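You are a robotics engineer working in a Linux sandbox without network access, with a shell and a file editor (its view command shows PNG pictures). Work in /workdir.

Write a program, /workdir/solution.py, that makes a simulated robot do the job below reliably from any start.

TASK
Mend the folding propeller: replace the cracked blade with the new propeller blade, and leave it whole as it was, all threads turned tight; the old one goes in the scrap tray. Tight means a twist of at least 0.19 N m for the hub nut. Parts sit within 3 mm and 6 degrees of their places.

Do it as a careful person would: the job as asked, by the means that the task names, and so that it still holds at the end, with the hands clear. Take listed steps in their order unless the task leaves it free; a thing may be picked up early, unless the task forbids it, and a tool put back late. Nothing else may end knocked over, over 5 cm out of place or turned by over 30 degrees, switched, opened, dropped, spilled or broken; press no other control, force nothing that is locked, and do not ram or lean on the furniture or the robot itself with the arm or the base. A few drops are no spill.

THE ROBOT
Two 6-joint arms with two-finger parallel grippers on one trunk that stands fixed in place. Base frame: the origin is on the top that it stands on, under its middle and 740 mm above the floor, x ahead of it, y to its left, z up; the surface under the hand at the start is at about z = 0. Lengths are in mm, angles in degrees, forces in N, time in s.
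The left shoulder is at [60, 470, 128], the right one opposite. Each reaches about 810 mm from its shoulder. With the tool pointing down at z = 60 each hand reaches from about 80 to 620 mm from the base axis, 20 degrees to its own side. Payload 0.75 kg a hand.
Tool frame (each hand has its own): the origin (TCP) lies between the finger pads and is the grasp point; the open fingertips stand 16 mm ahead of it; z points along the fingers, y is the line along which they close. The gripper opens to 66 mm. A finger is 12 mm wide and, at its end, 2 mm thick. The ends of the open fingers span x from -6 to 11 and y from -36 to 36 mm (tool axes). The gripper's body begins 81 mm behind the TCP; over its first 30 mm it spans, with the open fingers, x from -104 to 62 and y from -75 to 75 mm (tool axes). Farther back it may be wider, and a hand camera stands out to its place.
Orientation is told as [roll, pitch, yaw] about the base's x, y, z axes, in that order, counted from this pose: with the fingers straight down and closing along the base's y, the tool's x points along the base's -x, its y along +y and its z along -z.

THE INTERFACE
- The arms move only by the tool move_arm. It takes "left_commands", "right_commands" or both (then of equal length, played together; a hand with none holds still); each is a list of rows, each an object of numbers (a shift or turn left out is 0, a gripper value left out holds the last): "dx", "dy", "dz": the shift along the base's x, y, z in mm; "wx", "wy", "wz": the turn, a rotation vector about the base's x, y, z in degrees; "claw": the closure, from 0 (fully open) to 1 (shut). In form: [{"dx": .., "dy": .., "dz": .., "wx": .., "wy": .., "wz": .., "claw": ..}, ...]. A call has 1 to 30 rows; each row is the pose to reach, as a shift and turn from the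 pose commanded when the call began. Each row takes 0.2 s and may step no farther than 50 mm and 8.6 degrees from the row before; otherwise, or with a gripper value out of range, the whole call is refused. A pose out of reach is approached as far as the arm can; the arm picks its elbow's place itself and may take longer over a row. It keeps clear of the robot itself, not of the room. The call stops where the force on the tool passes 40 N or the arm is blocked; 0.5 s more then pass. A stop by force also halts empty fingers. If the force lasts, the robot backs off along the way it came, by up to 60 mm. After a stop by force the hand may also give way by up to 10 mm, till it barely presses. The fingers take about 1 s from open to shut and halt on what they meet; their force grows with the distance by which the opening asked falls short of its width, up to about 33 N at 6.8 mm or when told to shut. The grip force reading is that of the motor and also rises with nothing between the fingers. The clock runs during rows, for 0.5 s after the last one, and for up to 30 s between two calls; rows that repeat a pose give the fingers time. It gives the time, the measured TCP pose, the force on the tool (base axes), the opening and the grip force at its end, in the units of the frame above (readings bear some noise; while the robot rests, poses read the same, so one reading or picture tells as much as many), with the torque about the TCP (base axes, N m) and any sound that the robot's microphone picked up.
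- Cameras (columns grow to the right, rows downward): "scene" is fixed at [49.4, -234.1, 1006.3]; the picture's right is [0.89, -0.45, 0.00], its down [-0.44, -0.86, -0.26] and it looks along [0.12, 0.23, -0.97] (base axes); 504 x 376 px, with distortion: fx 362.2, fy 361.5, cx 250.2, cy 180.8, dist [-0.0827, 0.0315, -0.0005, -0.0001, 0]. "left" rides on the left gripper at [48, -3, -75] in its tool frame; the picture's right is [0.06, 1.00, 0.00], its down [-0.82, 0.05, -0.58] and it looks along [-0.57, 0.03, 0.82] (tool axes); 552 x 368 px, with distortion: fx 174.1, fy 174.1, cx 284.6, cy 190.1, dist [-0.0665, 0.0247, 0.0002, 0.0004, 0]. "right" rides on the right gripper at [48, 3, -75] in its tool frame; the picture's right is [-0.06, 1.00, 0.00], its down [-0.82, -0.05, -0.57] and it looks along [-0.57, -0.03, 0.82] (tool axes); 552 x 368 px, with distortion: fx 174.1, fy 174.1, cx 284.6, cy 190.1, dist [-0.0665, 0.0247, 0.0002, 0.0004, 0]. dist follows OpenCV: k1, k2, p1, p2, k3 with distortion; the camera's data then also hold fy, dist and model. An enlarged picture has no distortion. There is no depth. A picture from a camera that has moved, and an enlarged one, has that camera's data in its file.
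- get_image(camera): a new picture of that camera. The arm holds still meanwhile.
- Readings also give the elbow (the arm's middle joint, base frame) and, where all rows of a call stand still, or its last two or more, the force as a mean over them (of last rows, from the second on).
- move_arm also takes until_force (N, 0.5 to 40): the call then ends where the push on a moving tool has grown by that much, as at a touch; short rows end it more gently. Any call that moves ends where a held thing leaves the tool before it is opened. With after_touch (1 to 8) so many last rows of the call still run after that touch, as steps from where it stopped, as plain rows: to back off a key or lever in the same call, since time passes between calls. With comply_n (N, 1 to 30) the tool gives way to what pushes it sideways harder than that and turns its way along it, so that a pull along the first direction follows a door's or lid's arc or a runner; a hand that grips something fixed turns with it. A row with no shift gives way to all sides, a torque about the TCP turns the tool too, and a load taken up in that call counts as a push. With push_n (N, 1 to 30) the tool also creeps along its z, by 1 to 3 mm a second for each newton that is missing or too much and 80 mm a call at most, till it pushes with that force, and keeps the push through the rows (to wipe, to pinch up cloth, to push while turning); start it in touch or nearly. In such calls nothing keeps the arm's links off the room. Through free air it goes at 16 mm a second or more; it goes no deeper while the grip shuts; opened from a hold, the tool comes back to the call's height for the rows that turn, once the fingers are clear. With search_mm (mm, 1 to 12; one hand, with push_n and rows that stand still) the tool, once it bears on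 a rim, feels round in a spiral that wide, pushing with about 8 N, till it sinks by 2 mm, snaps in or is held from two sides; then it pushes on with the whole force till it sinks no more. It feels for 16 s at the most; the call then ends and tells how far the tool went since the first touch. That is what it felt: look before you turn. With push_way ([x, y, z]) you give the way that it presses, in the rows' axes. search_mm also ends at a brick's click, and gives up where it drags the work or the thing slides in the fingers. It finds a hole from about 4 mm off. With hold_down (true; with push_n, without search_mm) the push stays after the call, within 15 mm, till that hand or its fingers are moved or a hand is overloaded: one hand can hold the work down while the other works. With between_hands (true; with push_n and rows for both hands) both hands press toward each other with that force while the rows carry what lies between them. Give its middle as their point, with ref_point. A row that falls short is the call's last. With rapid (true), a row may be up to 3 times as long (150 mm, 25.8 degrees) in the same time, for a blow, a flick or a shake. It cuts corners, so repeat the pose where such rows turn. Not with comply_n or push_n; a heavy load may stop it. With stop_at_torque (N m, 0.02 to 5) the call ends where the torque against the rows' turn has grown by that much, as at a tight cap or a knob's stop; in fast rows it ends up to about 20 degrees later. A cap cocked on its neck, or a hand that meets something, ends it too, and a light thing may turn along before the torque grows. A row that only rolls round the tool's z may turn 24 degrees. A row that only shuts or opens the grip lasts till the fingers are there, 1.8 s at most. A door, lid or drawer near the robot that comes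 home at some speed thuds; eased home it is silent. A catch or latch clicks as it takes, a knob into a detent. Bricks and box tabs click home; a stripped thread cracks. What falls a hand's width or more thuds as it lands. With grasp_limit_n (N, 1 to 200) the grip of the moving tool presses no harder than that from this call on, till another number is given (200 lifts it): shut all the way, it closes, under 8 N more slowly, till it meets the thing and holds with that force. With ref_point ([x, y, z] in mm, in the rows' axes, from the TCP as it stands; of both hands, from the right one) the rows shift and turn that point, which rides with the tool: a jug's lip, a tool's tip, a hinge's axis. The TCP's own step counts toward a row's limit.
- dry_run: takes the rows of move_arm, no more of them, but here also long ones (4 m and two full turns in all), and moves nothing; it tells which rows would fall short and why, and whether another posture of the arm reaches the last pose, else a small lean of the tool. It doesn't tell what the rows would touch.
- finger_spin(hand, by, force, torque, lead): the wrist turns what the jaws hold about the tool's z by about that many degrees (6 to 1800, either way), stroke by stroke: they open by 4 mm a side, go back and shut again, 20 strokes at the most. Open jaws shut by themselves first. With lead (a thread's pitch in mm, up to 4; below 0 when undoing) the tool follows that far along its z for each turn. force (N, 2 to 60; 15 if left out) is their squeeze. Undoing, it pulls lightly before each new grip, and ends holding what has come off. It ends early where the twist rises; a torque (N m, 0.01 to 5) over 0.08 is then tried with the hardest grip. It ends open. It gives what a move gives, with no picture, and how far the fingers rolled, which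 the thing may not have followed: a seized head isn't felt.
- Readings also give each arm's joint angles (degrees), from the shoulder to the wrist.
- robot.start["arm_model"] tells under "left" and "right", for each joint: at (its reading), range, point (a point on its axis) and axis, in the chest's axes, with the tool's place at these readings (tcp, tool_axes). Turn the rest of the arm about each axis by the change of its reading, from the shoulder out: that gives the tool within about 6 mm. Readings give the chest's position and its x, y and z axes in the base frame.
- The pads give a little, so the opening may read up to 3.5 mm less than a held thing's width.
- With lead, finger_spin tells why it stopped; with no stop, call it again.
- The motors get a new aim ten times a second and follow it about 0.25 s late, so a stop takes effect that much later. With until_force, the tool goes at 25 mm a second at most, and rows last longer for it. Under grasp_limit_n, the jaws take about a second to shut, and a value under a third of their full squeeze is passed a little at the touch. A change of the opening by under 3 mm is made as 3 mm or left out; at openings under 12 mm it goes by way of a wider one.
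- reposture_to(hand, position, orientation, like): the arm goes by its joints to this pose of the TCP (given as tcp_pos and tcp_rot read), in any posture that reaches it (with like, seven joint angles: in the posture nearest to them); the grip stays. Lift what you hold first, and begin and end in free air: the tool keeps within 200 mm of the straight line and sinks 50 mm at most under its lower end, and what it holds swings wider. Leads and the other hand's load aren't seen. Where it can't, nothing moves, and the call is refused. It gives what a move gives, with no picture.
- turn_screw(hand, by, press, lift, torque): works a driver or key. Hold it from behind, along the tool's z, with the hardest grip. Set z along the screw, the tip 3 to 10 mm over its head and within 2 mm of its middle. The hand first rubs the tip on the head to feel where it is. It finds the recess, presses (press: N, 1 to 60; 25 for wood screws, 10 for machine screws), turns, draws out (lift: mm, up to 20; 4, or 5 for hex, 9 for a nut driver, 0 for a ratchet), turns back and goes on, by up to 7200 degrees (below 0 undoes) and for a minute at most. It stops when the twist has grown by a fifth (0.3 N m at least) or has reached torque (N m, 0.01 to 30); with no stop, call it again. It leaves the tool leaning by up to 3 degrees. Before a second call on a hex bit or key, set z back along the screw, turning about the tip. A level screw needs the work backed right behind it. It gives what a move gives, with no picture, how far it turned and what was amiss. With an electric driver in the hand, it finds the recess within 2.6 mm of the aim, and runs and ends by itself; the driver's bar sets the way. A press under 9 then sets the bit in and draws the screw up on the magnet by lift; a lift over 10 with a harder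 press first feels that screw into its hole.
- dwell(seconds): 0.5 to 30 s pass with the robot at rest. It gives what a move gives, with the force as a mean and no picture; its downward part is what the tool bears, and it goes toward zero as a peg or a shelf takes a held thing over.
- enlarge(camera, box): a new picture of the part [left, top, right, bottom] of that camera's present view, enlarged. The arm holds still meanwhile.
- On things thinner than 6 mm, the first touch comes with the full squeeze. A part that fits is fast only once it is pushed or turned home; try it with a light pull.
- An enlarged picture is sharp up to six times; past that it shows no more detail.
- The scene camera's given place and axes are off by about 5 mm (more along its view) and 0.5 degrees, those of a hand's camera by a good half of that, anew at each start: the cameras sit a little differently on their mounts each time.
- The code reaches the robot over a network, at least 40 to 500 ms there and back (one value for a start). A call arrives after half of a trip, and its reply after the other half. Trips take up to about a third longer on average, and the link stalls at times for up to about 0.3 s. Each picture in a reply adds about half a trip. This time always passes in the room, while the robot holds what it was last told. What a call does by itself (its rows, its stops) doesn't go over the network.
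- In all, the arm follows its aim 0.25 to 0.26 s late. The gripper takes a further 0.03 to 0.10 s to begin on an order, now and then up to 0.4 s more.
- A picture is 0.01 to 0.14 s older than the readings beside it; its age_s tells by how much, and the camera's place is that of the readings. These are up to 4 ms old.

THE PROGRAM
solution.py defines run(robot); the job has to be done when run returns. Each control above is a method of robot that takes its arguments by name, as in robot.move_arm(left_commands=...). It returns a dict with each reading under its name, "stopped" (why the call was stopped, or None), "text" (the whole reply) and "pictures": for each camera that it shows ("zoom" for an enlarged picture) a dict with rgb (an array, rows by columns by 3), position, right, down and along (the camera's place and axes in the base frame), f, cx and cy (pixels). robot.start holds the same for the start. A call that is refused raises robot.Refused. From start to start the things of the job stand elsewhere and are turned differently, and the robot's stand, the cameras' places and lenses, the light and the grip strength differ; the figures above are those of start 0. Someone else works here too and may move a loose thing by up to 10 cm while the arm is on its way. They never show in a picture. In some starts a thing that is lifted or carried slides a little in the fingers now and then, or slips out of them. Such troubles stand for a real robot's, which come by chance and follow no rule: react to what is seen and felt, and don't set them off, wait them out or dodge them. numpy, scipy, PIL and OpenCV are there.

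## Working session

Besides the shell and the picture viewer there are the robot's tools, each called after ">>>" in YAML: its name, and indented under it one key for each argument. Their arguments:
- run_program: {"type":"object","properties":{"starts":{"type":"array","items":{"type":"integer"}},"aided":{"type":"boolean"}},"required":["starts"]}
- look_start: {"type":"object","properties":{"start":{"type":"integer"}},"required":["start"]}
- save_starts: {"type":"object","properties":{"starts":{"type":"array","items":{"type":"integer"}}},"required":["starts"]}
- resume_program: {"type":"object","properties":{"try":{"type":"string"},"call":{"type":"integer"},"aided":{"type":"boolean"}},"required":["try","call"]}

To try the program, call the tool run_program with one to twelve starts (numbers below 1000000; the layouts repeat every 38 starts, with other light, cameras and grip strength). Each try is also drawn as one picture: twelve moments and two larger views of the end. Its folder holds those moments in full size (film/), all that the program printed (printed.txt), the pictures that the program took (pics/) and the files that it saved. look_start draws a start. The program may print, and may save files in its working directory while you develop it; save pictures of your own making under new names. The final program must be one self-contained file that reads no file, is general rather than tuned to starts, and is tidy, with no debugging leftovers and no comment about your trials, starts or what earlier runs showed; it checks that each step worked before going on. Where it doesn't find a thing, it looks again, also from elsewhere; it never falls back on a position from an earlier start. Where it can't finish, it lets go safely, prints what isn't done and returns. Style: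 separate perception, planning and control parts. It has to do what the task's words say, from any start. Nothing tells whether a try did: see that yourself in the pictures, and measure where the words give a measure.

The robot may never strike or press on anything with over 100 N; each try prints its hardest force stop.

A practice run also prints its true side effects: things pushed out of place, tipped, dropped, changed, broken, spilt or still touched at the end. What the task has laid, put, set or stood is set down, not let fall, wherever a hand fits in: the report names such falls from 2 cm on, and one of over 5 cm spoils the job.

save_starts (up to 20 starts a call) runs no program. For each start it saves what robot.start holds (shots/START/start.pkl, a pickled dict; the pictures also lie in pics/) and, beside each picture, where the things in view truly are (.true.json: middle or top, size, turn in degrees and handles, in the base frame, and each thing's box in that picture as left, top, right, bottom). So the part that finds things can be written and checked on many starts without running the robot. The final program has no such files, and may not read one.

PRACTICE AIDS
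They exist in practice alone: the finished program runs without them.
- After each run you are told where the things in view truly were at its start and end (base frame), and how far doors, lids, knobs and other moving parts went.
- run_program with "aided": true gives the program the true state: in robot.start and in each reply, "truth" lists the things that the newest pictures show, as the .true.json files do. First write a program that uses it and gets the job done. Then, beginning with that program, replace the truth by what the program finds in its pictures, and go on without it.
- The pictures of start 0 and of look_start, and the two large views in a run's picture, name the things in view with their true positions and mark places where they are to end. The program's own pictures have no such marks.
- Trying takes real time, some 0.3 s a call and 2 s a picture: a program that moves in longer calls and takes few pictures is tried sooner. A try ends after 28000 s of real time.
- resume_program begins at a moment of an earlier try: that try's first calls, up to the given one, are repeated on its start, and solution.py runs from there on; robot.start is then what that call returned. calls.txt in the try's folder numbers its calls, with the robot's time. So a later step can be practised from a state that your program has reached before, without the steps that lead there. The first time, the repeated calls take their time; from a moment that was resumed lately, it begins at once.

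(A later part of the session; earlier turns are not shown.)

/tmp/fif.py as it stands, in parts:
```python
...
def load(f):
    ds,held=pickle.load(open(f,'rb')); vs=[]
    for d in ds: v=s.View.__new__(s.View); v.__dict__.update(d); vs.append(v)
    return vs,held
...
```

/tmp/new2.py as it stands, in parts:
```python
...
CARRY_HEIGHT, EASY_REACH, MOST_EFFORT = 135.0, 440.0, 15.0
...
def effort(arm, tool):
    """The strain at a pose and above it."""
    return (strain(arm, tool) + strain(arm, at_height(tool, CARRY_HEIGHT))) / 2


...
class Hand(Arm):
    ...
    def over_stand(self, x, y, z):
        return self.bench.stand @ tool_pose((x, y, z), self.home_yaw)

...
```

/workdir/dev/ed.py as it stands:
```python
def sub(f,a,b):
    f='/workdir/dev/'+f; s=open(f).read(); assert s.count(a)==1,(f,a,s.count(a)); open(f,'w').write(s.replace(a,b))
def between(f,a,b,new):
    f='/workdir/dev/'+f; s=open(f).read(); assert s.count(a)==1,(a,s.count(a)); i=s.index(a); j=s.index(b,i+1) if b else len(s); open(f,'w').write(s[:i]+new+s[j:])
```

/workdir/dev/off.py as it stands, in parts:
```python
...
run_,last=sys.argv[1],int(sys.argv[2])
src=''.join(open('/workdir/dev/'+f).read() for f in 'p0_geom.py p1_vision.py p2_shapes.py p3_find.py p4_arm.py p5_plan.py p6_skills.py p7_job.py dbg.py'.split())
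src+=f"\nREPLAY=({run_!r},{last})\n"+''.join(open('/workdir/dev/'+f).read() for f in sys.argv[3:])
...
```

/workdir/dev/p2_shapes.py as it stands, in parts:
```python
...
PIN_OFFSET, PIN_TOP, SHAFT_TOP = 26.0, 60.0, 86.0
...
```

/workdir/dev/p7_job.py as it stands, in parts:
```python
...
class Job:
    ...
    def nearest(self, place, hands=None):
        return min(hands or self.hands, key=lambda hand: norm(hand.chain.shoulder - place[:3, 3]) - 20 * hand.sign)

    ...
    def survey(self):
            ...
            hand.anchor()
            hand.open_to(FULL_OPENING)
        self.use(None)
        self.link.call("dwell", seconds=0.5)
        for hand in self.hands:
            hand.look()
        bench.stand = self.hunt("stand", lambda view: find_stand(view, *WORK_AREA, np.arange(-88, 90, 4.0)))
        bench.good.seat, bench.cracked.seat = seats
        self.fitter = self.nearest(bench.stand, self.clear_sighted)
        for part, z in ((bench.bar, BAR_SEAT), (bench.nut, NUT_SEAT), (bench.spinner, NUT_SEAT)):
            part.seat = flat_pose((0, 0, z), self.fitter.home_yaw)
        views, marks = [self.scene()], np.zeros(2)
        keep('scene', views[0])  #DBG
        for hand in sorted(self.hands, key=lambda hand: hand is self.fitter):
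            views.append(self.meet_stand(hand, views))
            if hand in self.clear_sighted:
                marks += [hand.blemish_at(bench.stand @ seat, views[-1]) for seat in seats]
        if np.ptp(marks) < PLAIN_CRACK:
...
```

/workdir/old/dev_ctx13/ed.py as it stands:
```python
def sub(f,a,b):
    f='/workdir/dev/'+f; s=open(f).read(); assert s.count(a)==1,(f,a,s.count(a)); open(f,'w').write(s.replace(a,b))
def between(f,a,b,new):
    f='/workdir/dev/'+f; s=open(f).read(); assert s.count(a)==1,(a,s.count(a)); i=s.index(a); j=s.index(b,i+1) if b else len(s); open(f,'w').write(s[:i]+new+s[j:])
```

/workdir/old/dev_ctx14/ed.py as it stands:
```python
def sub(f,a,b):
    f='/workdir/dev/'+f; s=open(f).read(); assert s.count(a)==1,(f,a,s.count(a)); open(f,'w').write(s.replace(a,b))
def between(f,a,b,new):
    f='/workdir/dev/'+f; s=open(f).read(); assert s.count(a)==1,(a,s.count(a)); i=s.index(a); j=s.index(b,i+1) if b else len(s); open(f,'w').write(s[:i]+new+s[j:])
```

```bash
cd /workdir && tail -42 runs/063_start310/log.txt | cut -c1-170 | head -22; python3 - <<'E'
import pickle,numpy as np
R=pickle.load(open('/workdir/runs/063_start310/rec.pkl','rb'))
print(R[0][2]['arm_model']['right']['range'])
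for n in list(range(40,60,4))+list(range(360,382)):
    nm,kw,r=R[n]
    if 'right_tcp_pos' in r: print(n,nm,r['right_tcp_pos'],r['right_tcp_rot'],r['right_joint angles'])
E
sed -n '/===== fit the new blade/,/shut on/p' runs/063_start313/log.txt | grep -v truth | cut -c1-150 | head -40; sed -n 1,68p dev/p5_plan.py
```

```text
#380    truth cracked blade [254.0, -225.0, 8.0] -170.00 0
#380    truth blade rest [252.0, 350.0, 12.0] -74.00 0
#380    truth parts bin [500.0, 440.0, 30.0] -90.00 0
#380    truth parts bin [500.0, 610.0, 30.0] -90.00 0
#380    truth field case [520.0, -330.0, 38.0] -90.00 0
#380    truth scrap tray [254.0, -230.0, 14.0] -79.00 0
#384 TROUBLE the right hand cannot reach [160.  98. 123.] 660.50
#384    truth propeller blade [165.0, -3.0, 49.0] -90.00 0
#384    truth propeller blade [165.0, 203.0, 49.0] 90.00 0
#384    truth clamp bar [165.0, 100.0, 58.0] -90.00 0
#384    truth hub nut [165.0, 100.0, 77.0] -51.00 0
#384    truth spinner [257.0, -40.0, 23.0] -79.00 0
#384    truth cracked blade [254.0, -225.0, 8.0] -170.00 0
#384    truth blade rest [252.0, 350.0, 12.0] -74.00 0
#384    truth parts bin [500.0, 440.0, 30.0] -90.00 0
#384    truth parts bin [500.0, 610.0, 30.0] -90.00 0
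#384    truth field case [520.0, -330.0, 38.0] -90.00 0
#384    truth scrap tray [254.0, -230.0, 14.0] -79.00 0
#388 TROUBLE the right hand cannot reach [160.  98. 123.] 665.90
#388    truth propeller blade [165.0, -3.0, 49.0] -90.00 0
#388    truth propeller blade [165.0, 203.0, 49.0] 90.00 0
#388    truth clamp bar [165.0, 100.0, 58.0] -90.00 0
[[-175.0, 175.0], [-104.0, 70.0], [0.0, 0.0], [2.0, 178.0], [-175.0, 175.0], [-105.0, 126.0], [-175.0, 175.0]]
40 move_arm [332.8, -470.9, 281.5] [1.3, -1.3, 4.0] [-1.3, -16.3, 0.0, 97.0, 1.5, 98.2, -5.1]
44 move_arm [332.8, -471.0, 281.4] [1.4, -1.2, 4.0] [-1.3, -16.3, 0.0, 97.0, 1.5, 98.3, -5.1]
48 move_arm [332.8, -471.1, 281.3] [1.4, -1.2, 4.0] [-1.3, -16.2, 0.0, 97.0, 1.5, 98.3, -5.1]
52 move_arm [332.9, -471.1, 281.2] [1.4, -1.2, 4.0] [-1.3, -16.2, 0.0, 97.0, 1.5, 98.3, -5.2]
56 move_arm [332.9, -471.1, 281.1] [1.4, -1.1, 4.0] [-1.3, -16.2, 0.0, 97.0, 1.5, 98.3, -5.2]
360 move_arm [332.9, -469.0, 277.8] [1.1, -0.7, 3.6] [-0.6, -16.1, 0.0, 97.5, 1.2, 98.0, -4.1]
361 reposture_to [332.9, -469.0, 278.0] [1.1, -0.7, 3.6] [-0.6, -16.1, 0.0, 97.5, 1.2, 98.0, -4.1]
362 move_arm [332.9, -468.9, 278.0] [1.1, -0.8, 3.6] [-0.6, -16.1, 0.0, 97.5, 1.2, 98.0, -4.1]
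363 move_arm [332.8, -468.9, 278.4] [1.1, -0.8, 3.7] [-0.6, -16.1, 0.0, 97.4, 1.2, 98.0, -4.1]
364 reposture_to [332.9, -468.6, 279.0] [1.1, -0.9, 3.7] [-0.6, -16.2, 0.0, 97.4, 1.2, 98.1, -4.1]
365 move_arm [332.8, -468.6, 279.3] [1.1, -0.9, 3.7] [-0.6, -16.2, 0.0, 97.3, 1.1, 98.1, -4.1]
366 reposture_to [332.4, -468.7, 279.5] [1.1, -0.8, 3.7] [-0.6, -16.2, 0.0, 97.3, 1.1, 98.2, -4.1]
367 move_arm [332.3, -468.6, 279.9] [1.1, -0.9, 3.7] [-0.6, -16.3, 0.0, 97.3, 1.1, 98.2, -4.1]
368 move_arm [332.2, -468.7, 280.4] [1.1, -1.0, 3.7] [-0.6, -16.3, 0.0, 97.2, 1.1, 98.2, -4.1]
369 reposture_to [332.2, -468.6, 280.6] [1.1, -1.0, 3.7] [-0.5, -16.3, 0.0, 97.2, 1.1, 98.2, -4.1]
370 reposture_to [331.9, -468.6, 280.8] [1.1, -1.0, 3.7] [-0.5, -16.4, 0.0, 97.2, 1.1, 98.3, -4.1]
371 move_arm [331.7, -468.5, 281.3] [1.1, -1.0, 3.7] [-0.5, -16.4, 0.0, 97.2, 1.1, 98.3, -4.1]
372 move_arm [331.6, -468.5, 281.7] [1.1, -1.1, 3.7] [-0.5, -16.4, 0.0, 97.1, 1.1, 98.4, -4.1]
373 reposture_to [331.7, -468.2, 281.9] [1.0, -1.1, 3.8] [-0.5, -16.5, 0.0, 97.1, 1.1, 98.4, -4.1]
374 reposture_to [331.4, -468.2, 282.2] [1.1, -1.1, 3.8] [-0.5, -16.5, 0.0, 97.0, 1.1, 98.5, -4.1]
375 move_arm [331.4, -468.4, 282.6] [1.0, -1.1, 3.8] [-0.5, -16.5, 0.0, 97.0, 1.1, 98.5, -4.1]
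376 move_arm [331.3, -468.4, 282.9] [1.0, -1.2, 3.8] [-0.5, -16.6, 0.0, 97.0, 1.1, 98.5, -4.1]
377 reposture_to [331.2, -468.3, 283.1] [1.0, -1.2, 3.8] [-0.5, -16.6, 0.0, 96.9, 1.1, 98.5, -4.1]
378 reposture_to [330.9, -468.1, 283.3] [1.0, -1.2, 3.8] [-0.4, -16.6, 0.0, 96.9, 1.1, 98.6, -4.1]
379 move_arm [330.9, -468.1, 283.7] [1.0, -1.3, 3.8] [-0.4, -16.6, 0.0, 96.9, 1.1, 98.6, -4.1]
380 move_arm [330.9, -468.1, 284.1] [1.0, -1.3, 3.8] [-0.4, -16.7, 0.0, 96.9, 1.1, 98.6, -4.1]
381 reposture_to [330.9, -468.1, 284.3] [1.0, -1.4, 3.8] [-0.4, -16.7, 0.0, 96.8, 1.1, 98.6, -4.1]
#183 ===== fit the new blade 321.00
#186 find new blade [0.43, 0.42, 0.41, 0.41, 0.33, 0.32]
#186    fit [291.69 267.26  22.93  -0.67  -1.19 147.87] 1.37 0.53 109
#186    fit [312.85 307.21   3.23  -0.76  -1.11 148.64] 1.34 0.55 113
#186    fit [165.15 375.03  13.79   0.68   1.   -29.28] 1.21 0.71 165
#186    fit [150.42 333.13  33.28   0.49   1.08 -29.65] 1.19 0.69 154
#186    fit [144.28 339.39  32.39   0.49   0.69 -30.14] 0.85 0.81 184
#186    fit [169.56 376.86  12.4    0.68   0.77 -30.63] 1.02 0.73 166
#186    fit [314.34 310.68   2.58  -0.65  -1.27 150.39] 1.43 0.51 107
#186    fit [295.89 270.36  22.13  -0.58  -1.29 150.31] 1.41 0.50 106
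#189 find new blade [0.9, 0.89, 0.8, 0.79, 0.48, 0.47]
#189    fit [136.01 361.19  14.9    0.61   0.56 -32.55] 0.83 0.78 186
#189    fit [257.75 282.46   2.42  -0.13   0.08 147.55] 0.15 0.46 114
#189    fit [256.88 283.55  13.8   -0.11   0.48 146.86] 0.50 0.43 103
#189    fit [137.71 361.37  22.85   1.08   1.96 -32.98] 2.24 0.84 199
#189    fit [258.41 281.62   2.79  -0.2   -0.   147.36] 0.20 0.49 118
#189    fit [135.92 361.18  14.59   0.58   0.58 -32.51] 0.82 0.76 181
#189    fit [137.7  361.38  22.74   1.11   1.92 -33.01] 2.22 0.85 201
#189    fit [265.57 281.62  16.95  -0.1    0.67 149.09] 0.68 0.45 94
#189 grip new blade left [20.5  0.  17.5  0.   0.   0. ] [137.7  361.38  22.74   1.11   1.92 -33.01] 29.45
#192 find new blade [0.68, 0.67, 0.53, 0.53, 0.37, 0.36]
#192    fit [264.08 275.01  -4.83  -0.18  -0.04 144.3 ] 0.19 0.38 98
#192    fit [263.92 275.12  -4.68  -0.19  -0.02 144.32] 0.19 0.38 98
#192 TROUBLE the new blade is not where it was 346.80
#199 find new blade [0.68, 0.68, 0.59, 0.59, 0.46, 0.42]
#199    fit [135.81 359.87  12.51   0.57   0.24 -32.96] 0.61 0.67 143
#199    fit [256.17 283.81  -5.81   0.06   0.67 148.92] 0.67 0.37 72
#199    fit [138.2  361.22  25.2    0.04   0.02 -33.19] 0.05 0.68 141
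#199    fit [267.86 279.22  -0.12  -0.1    0.36 150.24] 0.38 0.45 70
#199    fit [135.78 359.86  12.37   0.57   0.26 -32.98] 0.63 0.66 143
#199 grip new blade left [20.5  0.  17.5  0.   0.   0. ] [138.2  361.22  25.2    0.04   0.02 -33.19] 31.90
#202 find new blade [0.56, 0.55, 0.45, 0.42, 0.34, 0.32]
#202 TROUBLE the new blade is not where it was 367.40
#209 find new blade [0.73, 0.72, 0.64, 0.63, 0.48, 0.46]
#209    fit [136.3  359.58  13.27   0.58   0.19 -31.82] 0.61 0.68 150
#209    fit [257.54 285.32  -1.27  -0.33   0.5  149.19] 0.60 0.36 73
#209    fit [266.37 278.59  21.51  -0.13   0.36 147.47] 0.39 0.36 52
#209    fit [138.79 361.09  26.05   0.05   0.11 -32.92] 0.12 0.71 149
#209    fit [268.04 278.75  -1.28  -0.09   0.48 150.16] 0.49 0.53 82
#209    fit [134.05 358.3    2.51   0.59   1.17 -30.9 ] 1.31 0.56 127


# ============================================================================
# Planning: which hand takes a part and how, by which way, and to where
# ============================================================================

CARRY_HEIGHT, EASY_REACH, MOST_EFFORT = 135.0, 440.0, 15.0
# How far the hand, and a parked part, keep from the axis of the robot's mast.
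MAST_CLEARANCE, MAST_BERTH = 55.0, 190.0
HAND_OUTLINE = np.array([(x, side * y, -81.0) for side in (1, -1) for x, y in
                         [(-104, 0), (-98, 35), (-55, 62), (-25, 75), (25, 75), (62, 45), (80, 0), (-20 * side, 0)]])
WRIST_OUTLINE = np.vstack([HAND_OUTLINE, HAND_OUTLINE - 45 * Z, ring(45, -230, count=6)])
# Sections of a finger: its z in the tool, its ends in x, and its thickness.
FINGER_SECTIONS = [(16, -1, 9, 2), (6, -5, 10, 8), (-4, -8, 12, 14), (-24, -14, 16, 22), (-50, -20, 20, 32)]
# A round part that is let go at this tilt rocks onto its base.
ROCKING_TILT = 24.0
# A blade that is to be turned over is taken at the first slant, and stood on its tip at the second.
ROOT_SLANT, PAST_UPRIGHT = 20.0, 15.0
# Where a part may be set down, in the stand's frame.
PARKING_XS, PARKING_YS = (*range(-150, -80, 15), *range(90, 220, 15)), range(-240, 241, 20)


def hand_points(opening):
    """Points on the fingers, at this opening, and on the gripper's body."""
    fingers = [(x, side * (opening / 2 + out), z) for z, *ends, thick in FINGER_SECTIONS
               for x in ends for out in (0, thick) for side in (1, -1)]
    return np.vstack([fingers, HAND_OUTLINE])


def joint_strain(joints):
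    """How stretched, folded or twisted an arm is: 0 at ease, infinite out of reach."""
    if joints is None:
        return np.inf
    elbow, bend, roll = joints[[2, 4, 5]]
    return (max(55 - elbow, 0) ** 2 / 100 + max(elbow - 142, 0) ** 2 / 15 + max(25 - bend, 0) ** 2 / 20
            + max(abs(roll) - 120, 0) ** 2 / 200)


def strain(arm, tool):
    return joint_strain(arm.chain.reach(tool)) + 10 * arm.has_balked_at(tool)


def effort(arm, tool):
    """The strain at a pose and above it."""
    return (strain(arm, tool) + strain(arm, at_height(tool, CARRY_HEIGHT))) / 2


def within_reach(arm, tool):
    """The pose itself or, near the end of the arm's reach, that pose with the fingers leaning outward."""
    axis = unit(np.cross(tool[:3, 3] - arm.chain.shoulder, Z))
    for lean in range(0, 31, 3):
        leaning = stepped(tool, np.r_[0, 0, 0, lean * axis])
        joints = arm.chain.reach(leaning)
        if joints is not None and joints[2] > 18:
            return leaning
    return tool


def aloft(arm, tool):
    """The pose raised till the whole hand is above the things on the table, and drawn away from the robot's mast."""
    lowest = carry(tool, np.vstack([HAND_OUTLINE, FINGERTIP]))[:, 2].min()
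    tool, away = shifted(tool, max(CARRY_HEIGHT - FINGERTIP[2] - lowest, 0) * Z), unit(tool[:3, 3] * (1, 1, 0))
    for _ in range(30):
        if np.linalg.norm(carry(tool, HAND_OUTLINE)[:, :2], axis=1).min() < MAST_CLEARANCE:
            tool = shifted(tool, 5 * away)
    return within_reach(arm, tool)
```

```bash
cd /workdir/dev && python3 - <<'E'
from ed import *
sub('p7_job.py','''        self.fitter = self.nearest(bench.stand, self.clear_sighted)
''','''        able = [hand for hand in self.clear_sighted if effort(hand, hand.over_stand(0, 0, SHAFT_TOP)) < MOST_EFFORT]
        self.fitter = self.nearest(bench.stand, able)
''')
E
cd /workdir && python3 - <<'E'
import pickle,cv2,numpy as np
R=pickle.load(open('/workdir/runs/063_start313/rec.pkl','rb'))
rows=[]
for n in (192,202):
    raw=cv2.imdecode(np.frombuffer(R[n][2]['pictures']['left']['rgb'],np.uint8),1)[:,:,::-1]
    rows.append(np.hstack([raw,cv2.imread(f'/workdir/runs/063_start313/v{n}_find.png')]))
cv2.imwrite('/tmp/m.png',np.vstack(rows))
E
```

```text
(no output)
```

View /tmp/m.png

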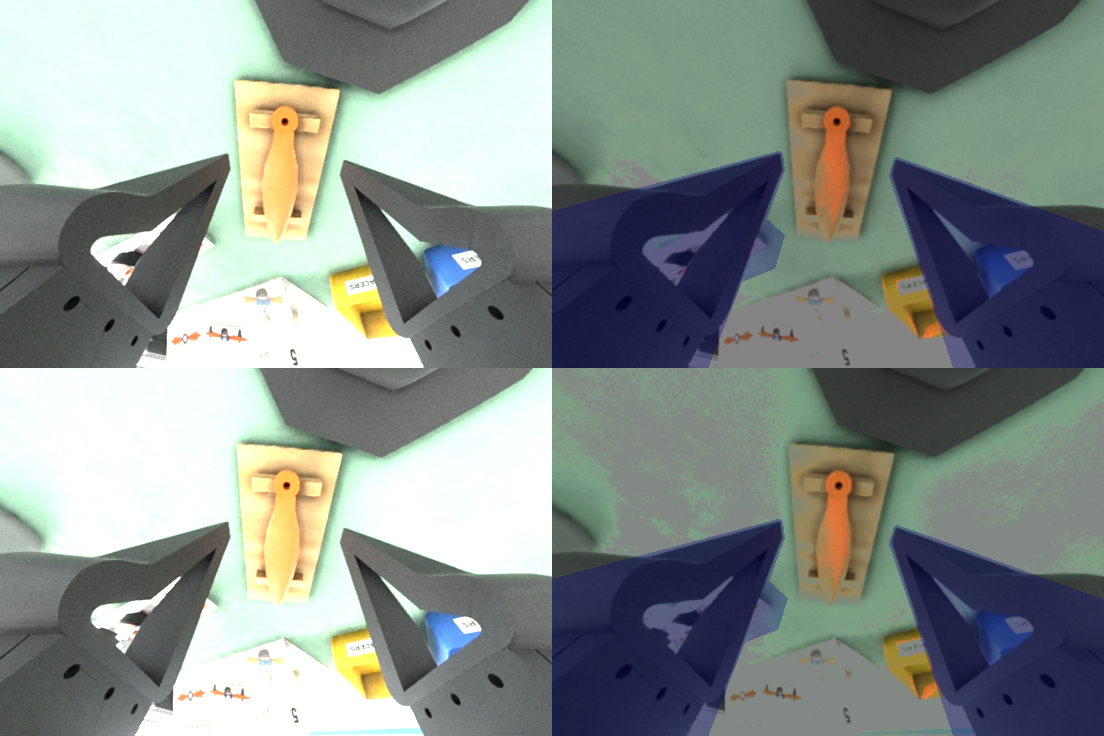

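```bash
cd /workdir; ls; ls dev old; cat b.sh f.sh; wc -l dev/p*.py; cat dev/bright.py
```

```text
__pycache__
b.sh
dev
f.sh
mont.py
old
pics
runs
shots
show.sh
solution.py
start0
summ.py
dev:
base.py
bright.py
bundle.pkl
chain.py
dbg.py
drop.py
drop2.py
e1.py
e10.py
e11.py
e2.py
e3.py
e4.py
e5.py
e6.py
e7.py
e8.py
e9.py
ed.py
flip.py
hook.py
j.py
k1.py
k2.py
k3.py
k4.py
l1.py
lib.py
m1.py
m10.py
m11.py
m2.py
m3.py
m4.py
m5.py
m6.py
m7.py
m8.py
m9.py
off.py
p0_geom.py
p1_vision.py
p2_shapes.py
p3_find.py
p4_arm.py
p5_plan.py
p6_skills.py
p7_job.py
pic.py
probe.py
r.py
replay.py
slides.py
slips.py
t1.py
t2.py
t3.py
t4.py
t5.py
tools.py
v1.py
x.py
x0.py
x1.py

old:
dev_ctx10
dev_ctx11
dev_ctx12
dev_ctx13
dev_ctx14
dev_ctx4a
dev_ctx4b
dev_ctx5
dev_ctx6
dev_ctx7
dev_ctx8
dev_ctx9
final_a.py
p0_geom.py
p1_vision.py
p2_shapes.py
p4_arm.py
#!/bin/bash
cd /workdir/dev; cat p0_geom.py p1_vision.py p2_shapes.py p3_find.py p4_arm.py p5_plan.py p6_skills.py p7_job.py dbg.py "$@" > ../solution.py; python3 -m py_compile ../solution.py
#!/bin/bash
# final build: no debugging lines
cd /workdir/dev; cat p0_geom.py p1_vision.py p2_shapes.py p3_find.py p4_arm.py p5_plan.py p6_skills.py p7_job.py | grep -v '#DBG' | python3 -c "
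import sys,re
s=sys.stdin.read(); s=re.sub(r'\n{4,}','\n\n\n',s); s=re.sub(r'(?<=[^\n])\n\n(# ={70,}\n# [A-Z])',r'\n\n\n\1',s); open('${1:-/workdir/solution.py}','w').write(s.rstrip()+'\n')"
python3 -m py_compile ${1:-/workdir/solution.py}
   114 dev/p0_geom.py
   326 dev/p1_vision.py
   118 dev/p2_shapes.py
   251 dev/p3_find.py
   289 dev/p4_arm.py
   300 dev/p5_plan.py
   480 dev/p6_skills.py
   268 dev/p7_job.py
    10 dev/pic.py
    19 dev/probe.py
  2175 total

# test harness: overexposes one camera
BRIGHT_CAMERAS=['left']; BRIGHT_LEVEL=265
class Bright:
    def __init__(self,robot):
        self.robot=robot; self.Refused=robot.Refused
        k=int(abs(robot.start['left_tcp_pos'][0])*10+abs(robot.start['right_tcp_pos'][1])*10)
        self.cam=BRIGHT_CAMERAS[k%len(BRIGHT_CAMERAS)]
        self.f=max(1.0,BRIGHT_LEVEL*camera_gain(robot.start['pictures'][self.cam])[1]/152)
        if min(camera_gain(p)[1] for p in robot.start['pictures'].values())<0.7 or max(camera_gain(p)[1] for p in robot.start['pictures'].values())>1.7: self.f=1.0
        print('bright',self.cam,round(self.f,2)); log('bright',self.cam,self.f)
        self.start=self.fix(robot.start,None)
    def fix(self,r,cam):
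        r=dict(r); r['pictures']={k:({**v,'rgb':np.clip(np.asarray(v['rgb'])*self.f,0,255).astype(np.uint8)} if (cam if k=='zoom' else k)==self.cam else v) for k,v in (r.get('pictures') or {}).items()}
        return r
    def __getattr__(self,name):
        return lambda **kw: self.fix(getattr(self.robot,name)(**kw),kw.get('camera'))
_run2=run
def run(robot): _run2(Bright(robot))
```

```bash
cd /workdir; cat dev/p0*.py dev/p1*.py
```

```text
"""Mends the folding propeller.

The spinner, the hub nut and the clamp bar are taken off and set aside, the cracked blade is laid in the scrap
tray, the new blade goes on its pin, and the hub is built up again with the nut turned tight.

Perception fits the things' outlines to the pictures; the stand serves as the landmark by which each hand learns
where it truly is. Planning chooses hands, grips, ways and places. Control moves the arms, and checks each step by
sight and by feel. A step that fails is tried again from a fresh look.
"""

import copy
from collections import namedtuple
from contextlib import suppress
from itertools import product

import cv2
import numpy as np
from scipy.spatial.transform import Rotation

# ============================================================================
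# Geometry. A pose is a 4 x 4 matrix; lengths are in mm, angles in degrees.
# ============================================================================

X, Y, Z = np.eye(3)
FINGERS_DOWN = np.diag([-1.0, 1.0, -1.0])


def turn(vector):
    return Rotation.from_rotvec(np.asarray(vector, float), degrees=True).as_matrix()


def turn_vector(rotation):
    return Rotation.from_matrix(rotation).as_rotvec(degrees=True)


def pose(place=(0, 0, 0), rotation=None):
    out = np.eye(4)
    out[:3, 3] = place
    if rotation is not None:
        out[:3, :3] = rotation
    return out


def flat_pose(place, yaw=0.0):
    return pose(place, turn(yaw * Z))


def tool_pose(place, yaw=0.0):
    """The tool with its fingers straight down."""
    return pose(place, turn(yaw * Z) @ FINGERS_DOWN)


def inverse(p):
    return pose(-p[:3, :3].T @ p[:3, 3], p[:3, :3].T)


def carry(p, points):
    return np.asarray(points, float) @ p[:3, :3].T + p[:3, 3]


def shifted(p, shift):
    return pose(p[:3, 3] + shift, p[:3, :3])


def gap(goal, now):
    """Shift and turn that take one pose to the other, as six numbers."""
    return np.r_[goal[:3, 3] - now[:3, 3], turn_vector(goal[:3, :3] @ now[:3, :3].T)]


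def stepped(p, step):
    return pose(p[:3, 3] + step[:3], turn(step[3:]) @ p[:3, :3])


def at_height(p, z):
    return shifted(p, (z - p[2, 3]) * Z)


def on_table(p):
    return flat_pose((p[0, 3], p[1, 3], 0), yaw_of(p))


def line_through(poses, shift, angle):
    """Poses on straight lines through the given ones, no more than this shift and this angle apart."""
    line = [poses[0]]
    for last, goal in zip(poses, poses[1:]):
        step = gap(goal, last)
        count = int(np.ceil(max(norm(step[:3]) / shift, norm(step[3:]) / angle, 1e-6)))
        line += [stepped(last, step * k / count) for k in range(1, count + 1)]
    return line


def norm(vector):
    return float(np.linalg.norm(vector))


def unit(vectors):
    return vectors / np.maximum(np.linalg.norm(vectors, axis=-1, keepdims=True), 1e-9)


def wrap(angle, period=360.0):
    return (angle + period / 2) % period - period / 2


def bearing(vector):
    return float(np.degrees(np.arctan2(vector[1], vector[0])))


def yaw_of(p):
    return bearing(p[:3, 0])


def tilt_of(p):
    return float(np.degrees(np.arccos(np.clip(p[2, 2], -1, 1))))


# ============================================================================
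# Perception: pictures, colours, and fitting a shape's outline to a picture
# ============================================================================

TABLE_COLOUR = np.array([122.0, 152.0, 132.0])
# The blue and the red chroma of yellow, orange, wood and white.
WARM_CHROMAS = np.array([(-1.1, 0.1), (-0.85, 0.7), (-0.58, 0.68), (-0.5, 0.55), (-0.42, 0.24), (-0.1, 0.0)]).T


def ramp(value, low, high):
    return np.clip((value - low) / (high - low), 0, 1)


def chroma(rgb):
    logs = np.log(rgb + 6.0)
    return logs[..., 0] - logs[..., 1], logs[..., 2] - logs[..., 1]


def colours(rgb):
    """How well each pixel matches each of the job's materials, from 0 to 1. Glare and sheen are those of orange."""
    red, blue = chroma(rgb)
    light = rgb.max(-1)
    green = -red - blue
    bluish = ramp(blue - red, 0.45, 0.9) * ramp(blue, 0.05, 0.2)
    warm = ramp(-blue, 0.15, 0.3) * ramp(light, 60, 90)
    hue = -blue / np.maximum(red, 0.1)
    return {
        "table": ramp(green, 0.14, 0.24) * ramp(-red, 0.02, 0.1) * ramp(blue, 0.06, -0.02)
        * ramp(-blue, 0.5, 0.35) * ramp(light, 35, 55),
        "orange": warm * ramp(red, 0.28, 0.45) * ramp(red + blue, 0.55, 0.35),
        "glare": ramp(light, 170, 200) * ramp(red, 0.2, 0.3) * ramp(hue, 0.18, 0.28) * ramp(hue, 0.9, 0.7),
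        "sheen": ramp(light, 150, 180) * ramp(red, 0.07, 0.13) * ramp(hue, 0.25, 0.35) * ramp(hue, 1.1, 0.9),
        "wood": warm * ramp(red, 0.02, 0.1) * ramp(red, 0.45, 0.3) * ramp(-blue, 1.0, 0.75),
        "red": ramp(red, 0.45, 0.65) * ramp(red + blue, 0.35, 0.55) * ramp(light, 35, 55),
        "blue": bluish,
        "pale": ramp(np.hypot(red, blue), 0.3, 0.17) * ramp(green, 0.24, 0.14) * ramp(light, 75, 105),
        "dark": ramp(light, 100, 75) * (1 - bluish),
        "light": ramp(light, 85, 110),
    }


def camera_gain(picture):
    """The gains that take a camera's cast and exposure out, by the table top: the greenest large area in view."""
    few = cv2.blur(np.asarray(picture["rgb"], np.float32), (4, 4))[::4, ::4].reshape(-1, 3)
    red, blue = chroma(few)
    green = np.where((np.abs(red - blue) < 0.6) & (few[:, 1] > 50), -red - blue, -1)
    return TABLE_COLOUR / np.median(few[np.abs(green - np.percentile(green, 92)) < 0.06], 0)


def developed(raw, gain):
    """A picture times its camera's gain. Where overexposure has cut a channel off, the others tell how bright it was.

    Green alone is cut off on the table top; red on the warm materials, which differ in their blue as well."""
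    rgb, cut = raw * gain, ramp(raw, 246.0, 253.0)
    green = (rgb * TABLE_COLOUR[1] / TABLE_COLOUR)[..., ::2].min(-1)
    red = rgb[..., 1] * np.exp(np.minimum(np.interp(chroma(rgb)[1], *WARM_CHROMAS), 0.7 - 0.5 * cut[..., 1]))
    rgb[..., 0] += cut[..., 0] * np.maximum(red - rgb[..., 0], 0)
    rgb[..., 1] += cut[..., 1] * (1 - cut[..., 0]) * np.maximum(green - rgb[..., 1], 0)
    return rgb


def balanced(rgb):
    """The picture with what is left of cast and shade taken out, where enough of the table top is in it."""
    rgb = rgb.astype(np.float32)
    few = rgb[::4, ::4].reshape(-1, 3)
    red, blue = chroma(few)
    top = (red < -0.1) & (red > -0.45) & (blue < -0.03) & (blue > -0.35) & (few[:, 1] > 70)
    if top.mean() < 0.03:
        return rgb
    gain = TABLE_COLOUR / np.median(few[top], 0)
    return rgb * (gain * np.clip(gain[1], 0.6, 1.4) / gain[1]).astype(np.float32)


class View:
    """One picture and its camera. 'camera' is the best known pose of that camera."""

    def __init__(self, picture, gain):
        axes = np.column_stack([picture["right"], picture["down"], picture["along"]])
        self.camera = pose(picture["position"], Rotation.from_matrix(axes).as_matrix())
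        self.focal = np.array([picture["f"], picture.get("fy", picture["f"])], float)
        self.centre = np.array([picture["cx"], picture["cy"]], float)
        self.dist = np.array(picture.get("dist", np.zeros(5)), float)
        self.image = cv2.GaussianBlur(balanced(developed(np.asarray(picture["rgb"]), gain)), (0, 0), 0.6)
        self.size = np.array(self.image.shape[1::-1])
        self.hidden = np.zeros(self.image.shape[:2], np.uint8)

    def pixels(self, points):
        local = carry(inverse(self.camera), points)
        xy = local[..., :2] / np.maximum(local[..., 2:], 1.0)
        x, y = xy[..., 0], xy[..., 1]
        r2 = np.minimum(x * x + y * y, 4.0)
        k1, k2, p1, p2, k3 = self.dist
        radial = 1 + r2 * (k1 + r2 * (k2 + r2 * k3))
        bent = np.stack([x * radial + 2 * p1 * x * y + p2 * (r2 + 2 * x * x),
                         y * radial + p1 * (r2 + 2 * y * y) + 2 * p2 * x * y], -1)
        return bent * self.focal + self.centre

    def lookup(self, layer, pixels):
        flat = np.clip(pixels.reshape(-1, pixels.shape[-2], 2), -9, 9999).astype(np.float32)
        found = cv2.remap(layer, flat, None, cv2.INTER_LINEAR, borderMode=cv2.BORDER_REPLICATE)
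        return found.reshape(pixels.shape[:-1] + layer.shape[2:])

    def shows(self, pixels):
        inside = np.all((pixels > 1) & (pixels < self.size - 2), -1)
        return inside & (self.lookup(self.hidden, pixels) == 0)

    def hide(self, pixels, margin=0):
        """Marks the convex patch round these pixels as covered by something nearer."""
        patch = cv2.convexHull(np.clip(pixels, -9999, 9999).round().astype(np.int32))
        cv2.fillConvexPoly(self.hidden, patch, 255)
        if margin:
            cv2.polylines(self.hidden, [patch], True, 255, int(2 * margin) + 1)

    def within(self, frame):
        """This view with its camera told in another frame."""
        view = copy.copy(self)
        view.camera = inverse(frame) @ self.camera
        return view

    def without(self, points, margin=2.0):
        """This view with a convex body, and some millimetres round it, left out."""
        view = copy.copy(self)
        view.hidden = self.hidden.copy()
        view.hide(view.pixels(points), margin * view.scale(points.mean(0)))
        return view

    def scale(self, point):
        """Pixels to a millimetre at this point."""
        return self.focal[0] / max(carry(inverse(self.camera), point)[2], 40.0)


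def ring(radius, z, centre=(0, 0), count=40):
    angle = np.arange(count) * 2 * np.pi / count
    return np.c_[centre[0] + radius * np.cos(angle), centre[1] + radius * np.sin(angle), np.full(count, z)]


def lathe(profile, centre=(0, 0)):
    return np.vstack([ring(radius, z, centre) for radius, z in profile])


def slab(length, width, heights, corner=0.0):
    arc = np.linspace(0, np.pi / 2, 6 if corner else 1)
    return np.array([(sx * (length / 2 - corner) + corner * np.cos(t),
                      sy * (width / 2 - corner) + corner * np.sin(t), z)
                     for k, (sx, sy) in enumerate([(1, 1), (-1, 1), (-1, -1), (1, -1)])
                     for t in arc + k * np.pi / 2 for z in heights])


class Contour:
    """A line that parts one material (on its inner side) from others."""

    def __init__(self, vertices, inside, outside, step, keep=None, weight=1.0):
        self.vertices = np.asarray(vertices, float)
        self.inside, self.outside = inside.split(), outside.split()
        self.step, self.keep, self.weight = step, keep, weight
        self.place = pose()

    def at(self, place, weight=1.0):
        moved = copy.copy(self)
        moved.place, moved.weight = place @ self.place, self.weight * weight
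        return moved

    def line(self, eye):
        return self.vertices

    def outline(self, eye):
        """Evenly spread points of the line as seen from eye, and its direction at each."""
        line = self.line(carry(inverse(self.place), eye))
        legs = np.diff(line, axis=0)
        ends = np.r_[0, np.cumsum(np.linalg.norm(legs, axis=1))]
        marks = np.arange(self.step / 2, ends[-1], self.step)
        leg = np.searchsorted(ends, marks, "right") - 1
        ways = unit(legs)[leg]
        points = line[leg] + ways * (marks - ends[leg])[:, None]
        kept = self.keep(points) if self.keep else slice(None)
        return carry(self.place, points[kept]), ways[kept] @ self.place[:3, :3].T


class Solid(Contour):
    """The silhouette of a convex body."""

    def line(self, eye):
        rays = unit(self.vertices - eye)
        ahead = unit(rays.mean(0))
        for _ in range(40):
            widest = rays[np.argmin(rays @ ahead)]
            if widest @ ahead > 0.2:
                break
            ahead = unit(ahead + 0.2 * widest)
        side = unit(np.cross(ahead, X if abs(ahead[0]) < 0.8 else Y))
        flat = np.c_[rays @ side, rays @ np.cross(ahead, side)] / np.maximum(rays @ ahead, 0.01)[:, None]
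        loop = cv2.convexHull((flat * 1000).astype(np.float32), returnPoints=False)[:, 0]
        return self.vertices[np.r_[loop, loop[0]]]


class Loft(Contour):
    """The silhouette of a long body, given as cross-sections along its x."""

    def line(self, eye):
        rays, (dy, dz) = self.vertices - eye, -eye[1:]
        angle = np.arctan2(dy * rays[..., 2] - dz * rays[..., 1], dy * rays[..., 1] + dz * rays[..., 2])
        k = np.arange(len(rays))
        return np.vstack([self.vertices[k, angle.argmax(1)], self.vertices[k, angle.argmin(1)][::-1]])


def find_edges(view, contour, place, reach):
    """Looks across a contour, up to reach pixels to either side, for its change of material.

    Gives the contour's points in view, the pixels of the edges found, their normals and their weights."""
    points, ways = contour.outline(carry(inverse(place), view.camera[:3, 3]))
    at = view.pixels(carry(place, points))
    seen = view.shows(at) if len(at) else []
    if not np.any(seen):
        return np.zeros((0, 3)), np.zeros((0, 2)), np.zeros((0, 2)), np.zeros(0)
    points, at = points[seen], at[seen]
    way = unit(view.pixels(carry(place, points + 0.1 * ways[seen])) - at)
    normal = np.c_[way[:, 1], -way[:, 0]]
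    steps = np.arange(-2 * round(reach) - 8, 2 * round(reach) + 9) / 2
    spots = at[:, None] + steps[None, :, None] * normal[:, None]
    rgb = sum(view.lookup(view.image, spots + k * way[:, None]) for k in (-0.8, 0, 0.8)) / 3
    kinds, shown = colours(rgb), view.shows(spots)
    inner = np.max([kinds[k] for k in contour.inside], 0) * shown
    outer = np.max([kinds[k] for k in contour.outside], 0) * shown * (1 - inner)
    slope = np.linalg.norm(np.gradient(rgb, axis=1), axis=-1)
    middle = np.arange(8, len(steps) - 8)
    fits = (inner[:, middle - 3] + inner[:, middle - 5]) * (outer[:, middle + 3] + outer[:, middle + 5]) / 4
    best = (fits * slope[:, middle] * np.exp(-0.5 * (steps[middle] / reach) ** 2)).argmax(1)
    window = middle[best][:, None] + np.arange(-3, 4)
    peak = np.take_along_axis(slope, window, 1)
    sharp = peak[:, 3] / np.maximum(peak.max(1), 1e-6)
    weight = ramp(fits[np.arange(len(at)), best], 0.25, 0.6) * ramp(peak[:, 3], 1.5, 4) * ramp(sharp, 0.5, 0.8)
    peak = np.maximum(peak - 0.5 * peak.max(1, keepdims=True), 0) + 1e-9
    offset = (peak * steps[window]).sum(1) / peak.sum(1)
    return points, at + offset[:, None] * normal, normal, weight


Fit = namedtuple("Fit", "pose support count doubt")


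def fit(views, shape, guess, spread, reach=6.0, start=None):
    """The pose near guess at which the shape's contours lie on the edges in the views.

    spread: how far the guess may be off, in three shifts and three turns. reach: how far to look, in mm, at first
    from the pose start. The result also tells the share and number of points that met an edge, and the doubt
    left in the pose."""
    spread = np.asarray(spread, float)
    step = np.zeros(6) if start is None else gap(start, guess)
    for stage in (1.0, 0.7, 0.45, 0.25, 0.1, 0.0, 0.0):
        place, edges = stepped(guess, step), []
        for view in views:
            width = float(np.clip(reach * stage * view.scale(place[:3, 3]), 2.0, 30.0))
            found = [find_edges(view, contour, place, width) for contour in shape]
            trust = np.concatenate([np.full(len(f[0]), c.weight) for c, f in zip(shape, found)])
            noise = max(0.3 + view.focal[0] / 3000, width / 6)
            edges.append((view, noise, trust, *map(np.concatenate, zip(*found))))
        weight = np.concatenate([e[-1] for e in edges])
        trust = np.concatenate([e[2] for e in edges])

        def misses(trial):
            moved = stepped(guess, trial)
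            return np.concatenate([((view.pixels(carry(moved, points)) - spots) * normals).sum(1) / noise
                                   for view, noise, _, points, spots, normals, _ in edges])

        for _ in range(4):
            miss = misses(step)
            slopes = np.array([(misses(step + 0.01 * axis) - miss) / 0.01 for axis in np.eye(6)]).T
            share = 0.25 * weight * trust / (1 + miss ** 2)
            stiffness = slopes.T @ (slopes * share[:, None]) + np.diag(spread ** -2.0)
            step = step - np.linalg.solve(stiffness, slopes.T @ (share * miss) + step / spread ** 2)
    met = int(np.sum((weight > 0.3) & (np.abs(misses(step)) < 2.5)))
    return Fit(stepped(guess, step), met / max(len(weight), 1), met, np.sqrt(np.diag(np.linalg.inv(stiffness))))


def top_view(view, z, middle, radius, cell):
    """The colours on the level z round a point as maps (rows along x), and the cells' places."""
    offsets = np.arange(-round(radius / cell), round(radius / cell) + 1) * cell
    xs, ys = np.meshgrid(middle[0] + offsets, middle[1] + offsets, indexing="ij")
    points = np.stack([xs, ys, np.full_like(xs, z)], -1)
    spots = view.pixels(points)
    local = carry(inverse(view.camera), points)
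    shown = view.shows(spots) & (local[..., 2] > 0.45 * np.linalg.norm(local, axis=-1))
    maps = {k: v * shown for k, v in colours(view.lookup(view.image, spots)).items()}
    return {**maps, "shown": shown}, points


def stencils(outlines, yaws, half, cell):
    """A footprint drawn on a map's grid, once for each yaw."""
    for yaw in yaws:
        inside = np.zeros((2 * half + 1,) * 2, np.uint8)
        for outline in outlines:
            corners = carry(flat_pose((0, 0, 0), yaw), outline)[:, 1::-1] / cell + half
            cv2.fillPoly(inside, [np.round(corners * 16).astype(np.int32)], 1, shift=4)
        yield inside


def search(view, material, ground, outlines, z, middle, radius, yaws, cell=2.5, allowed=None):
    """The three best level poses, with their scores, at which a footprint is of a material and has ground round it.

    A part of the footprint may be out of view or behind something dark, such as an arm. allowed(points) tells
    where the thing can be."""
    half = int(max(np.linalg.norm(o[:, :2], axis=1).max() for o in outlines) / cell) + 6
    maps, points = top_view(view, z, middle, radius + half * cell, cell)
    paint, floor = (np.max([maps[k] for k in kinds.split()], 0) for kinds in (material, ground))
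    clear = np.max([maps["shown"] - maps["dark"], paint, floor], 0)

    def share(layer, patch):
        patch = (patch / patch.sum()).astype(np.float32)
        met, seen = (cv2.matchTemplate(m.astype(np.float32), patch, cv2.TM_CCORR) for m in (layer, clear))
        return met / (0.3 + 0.7 * np.maximum(seen, 0.4))

    scores = np.array([share(paint, inside) * share(floor, cv2.dilate(inside, disc(5)) - cv2.dilate(inside, disc(2)))
                       for inside in stencils(outlines, yaws, half, cell)])
    if allowed:
        scores *= allowed(points[half:-half, half:-half])
    found = []
    for _ in range(3):
        k, row, column = np.unravel_index(scores.argmax(), scores.shape)
        found.append((float(scores[k, row, column]), flat_pose(points[row + half, column + half], yaws[k])))
        near = max(half // 3, 4)
        scores[:, max(row - near, 0):row + near + 1, max(column - near, 0):column + near + 1] = -1
    return found


def disc(radius):
    return cv2.getStructuringElement(cv2.MORPH_ELLIPSE, (2 * radius + 1,) * 2)
```

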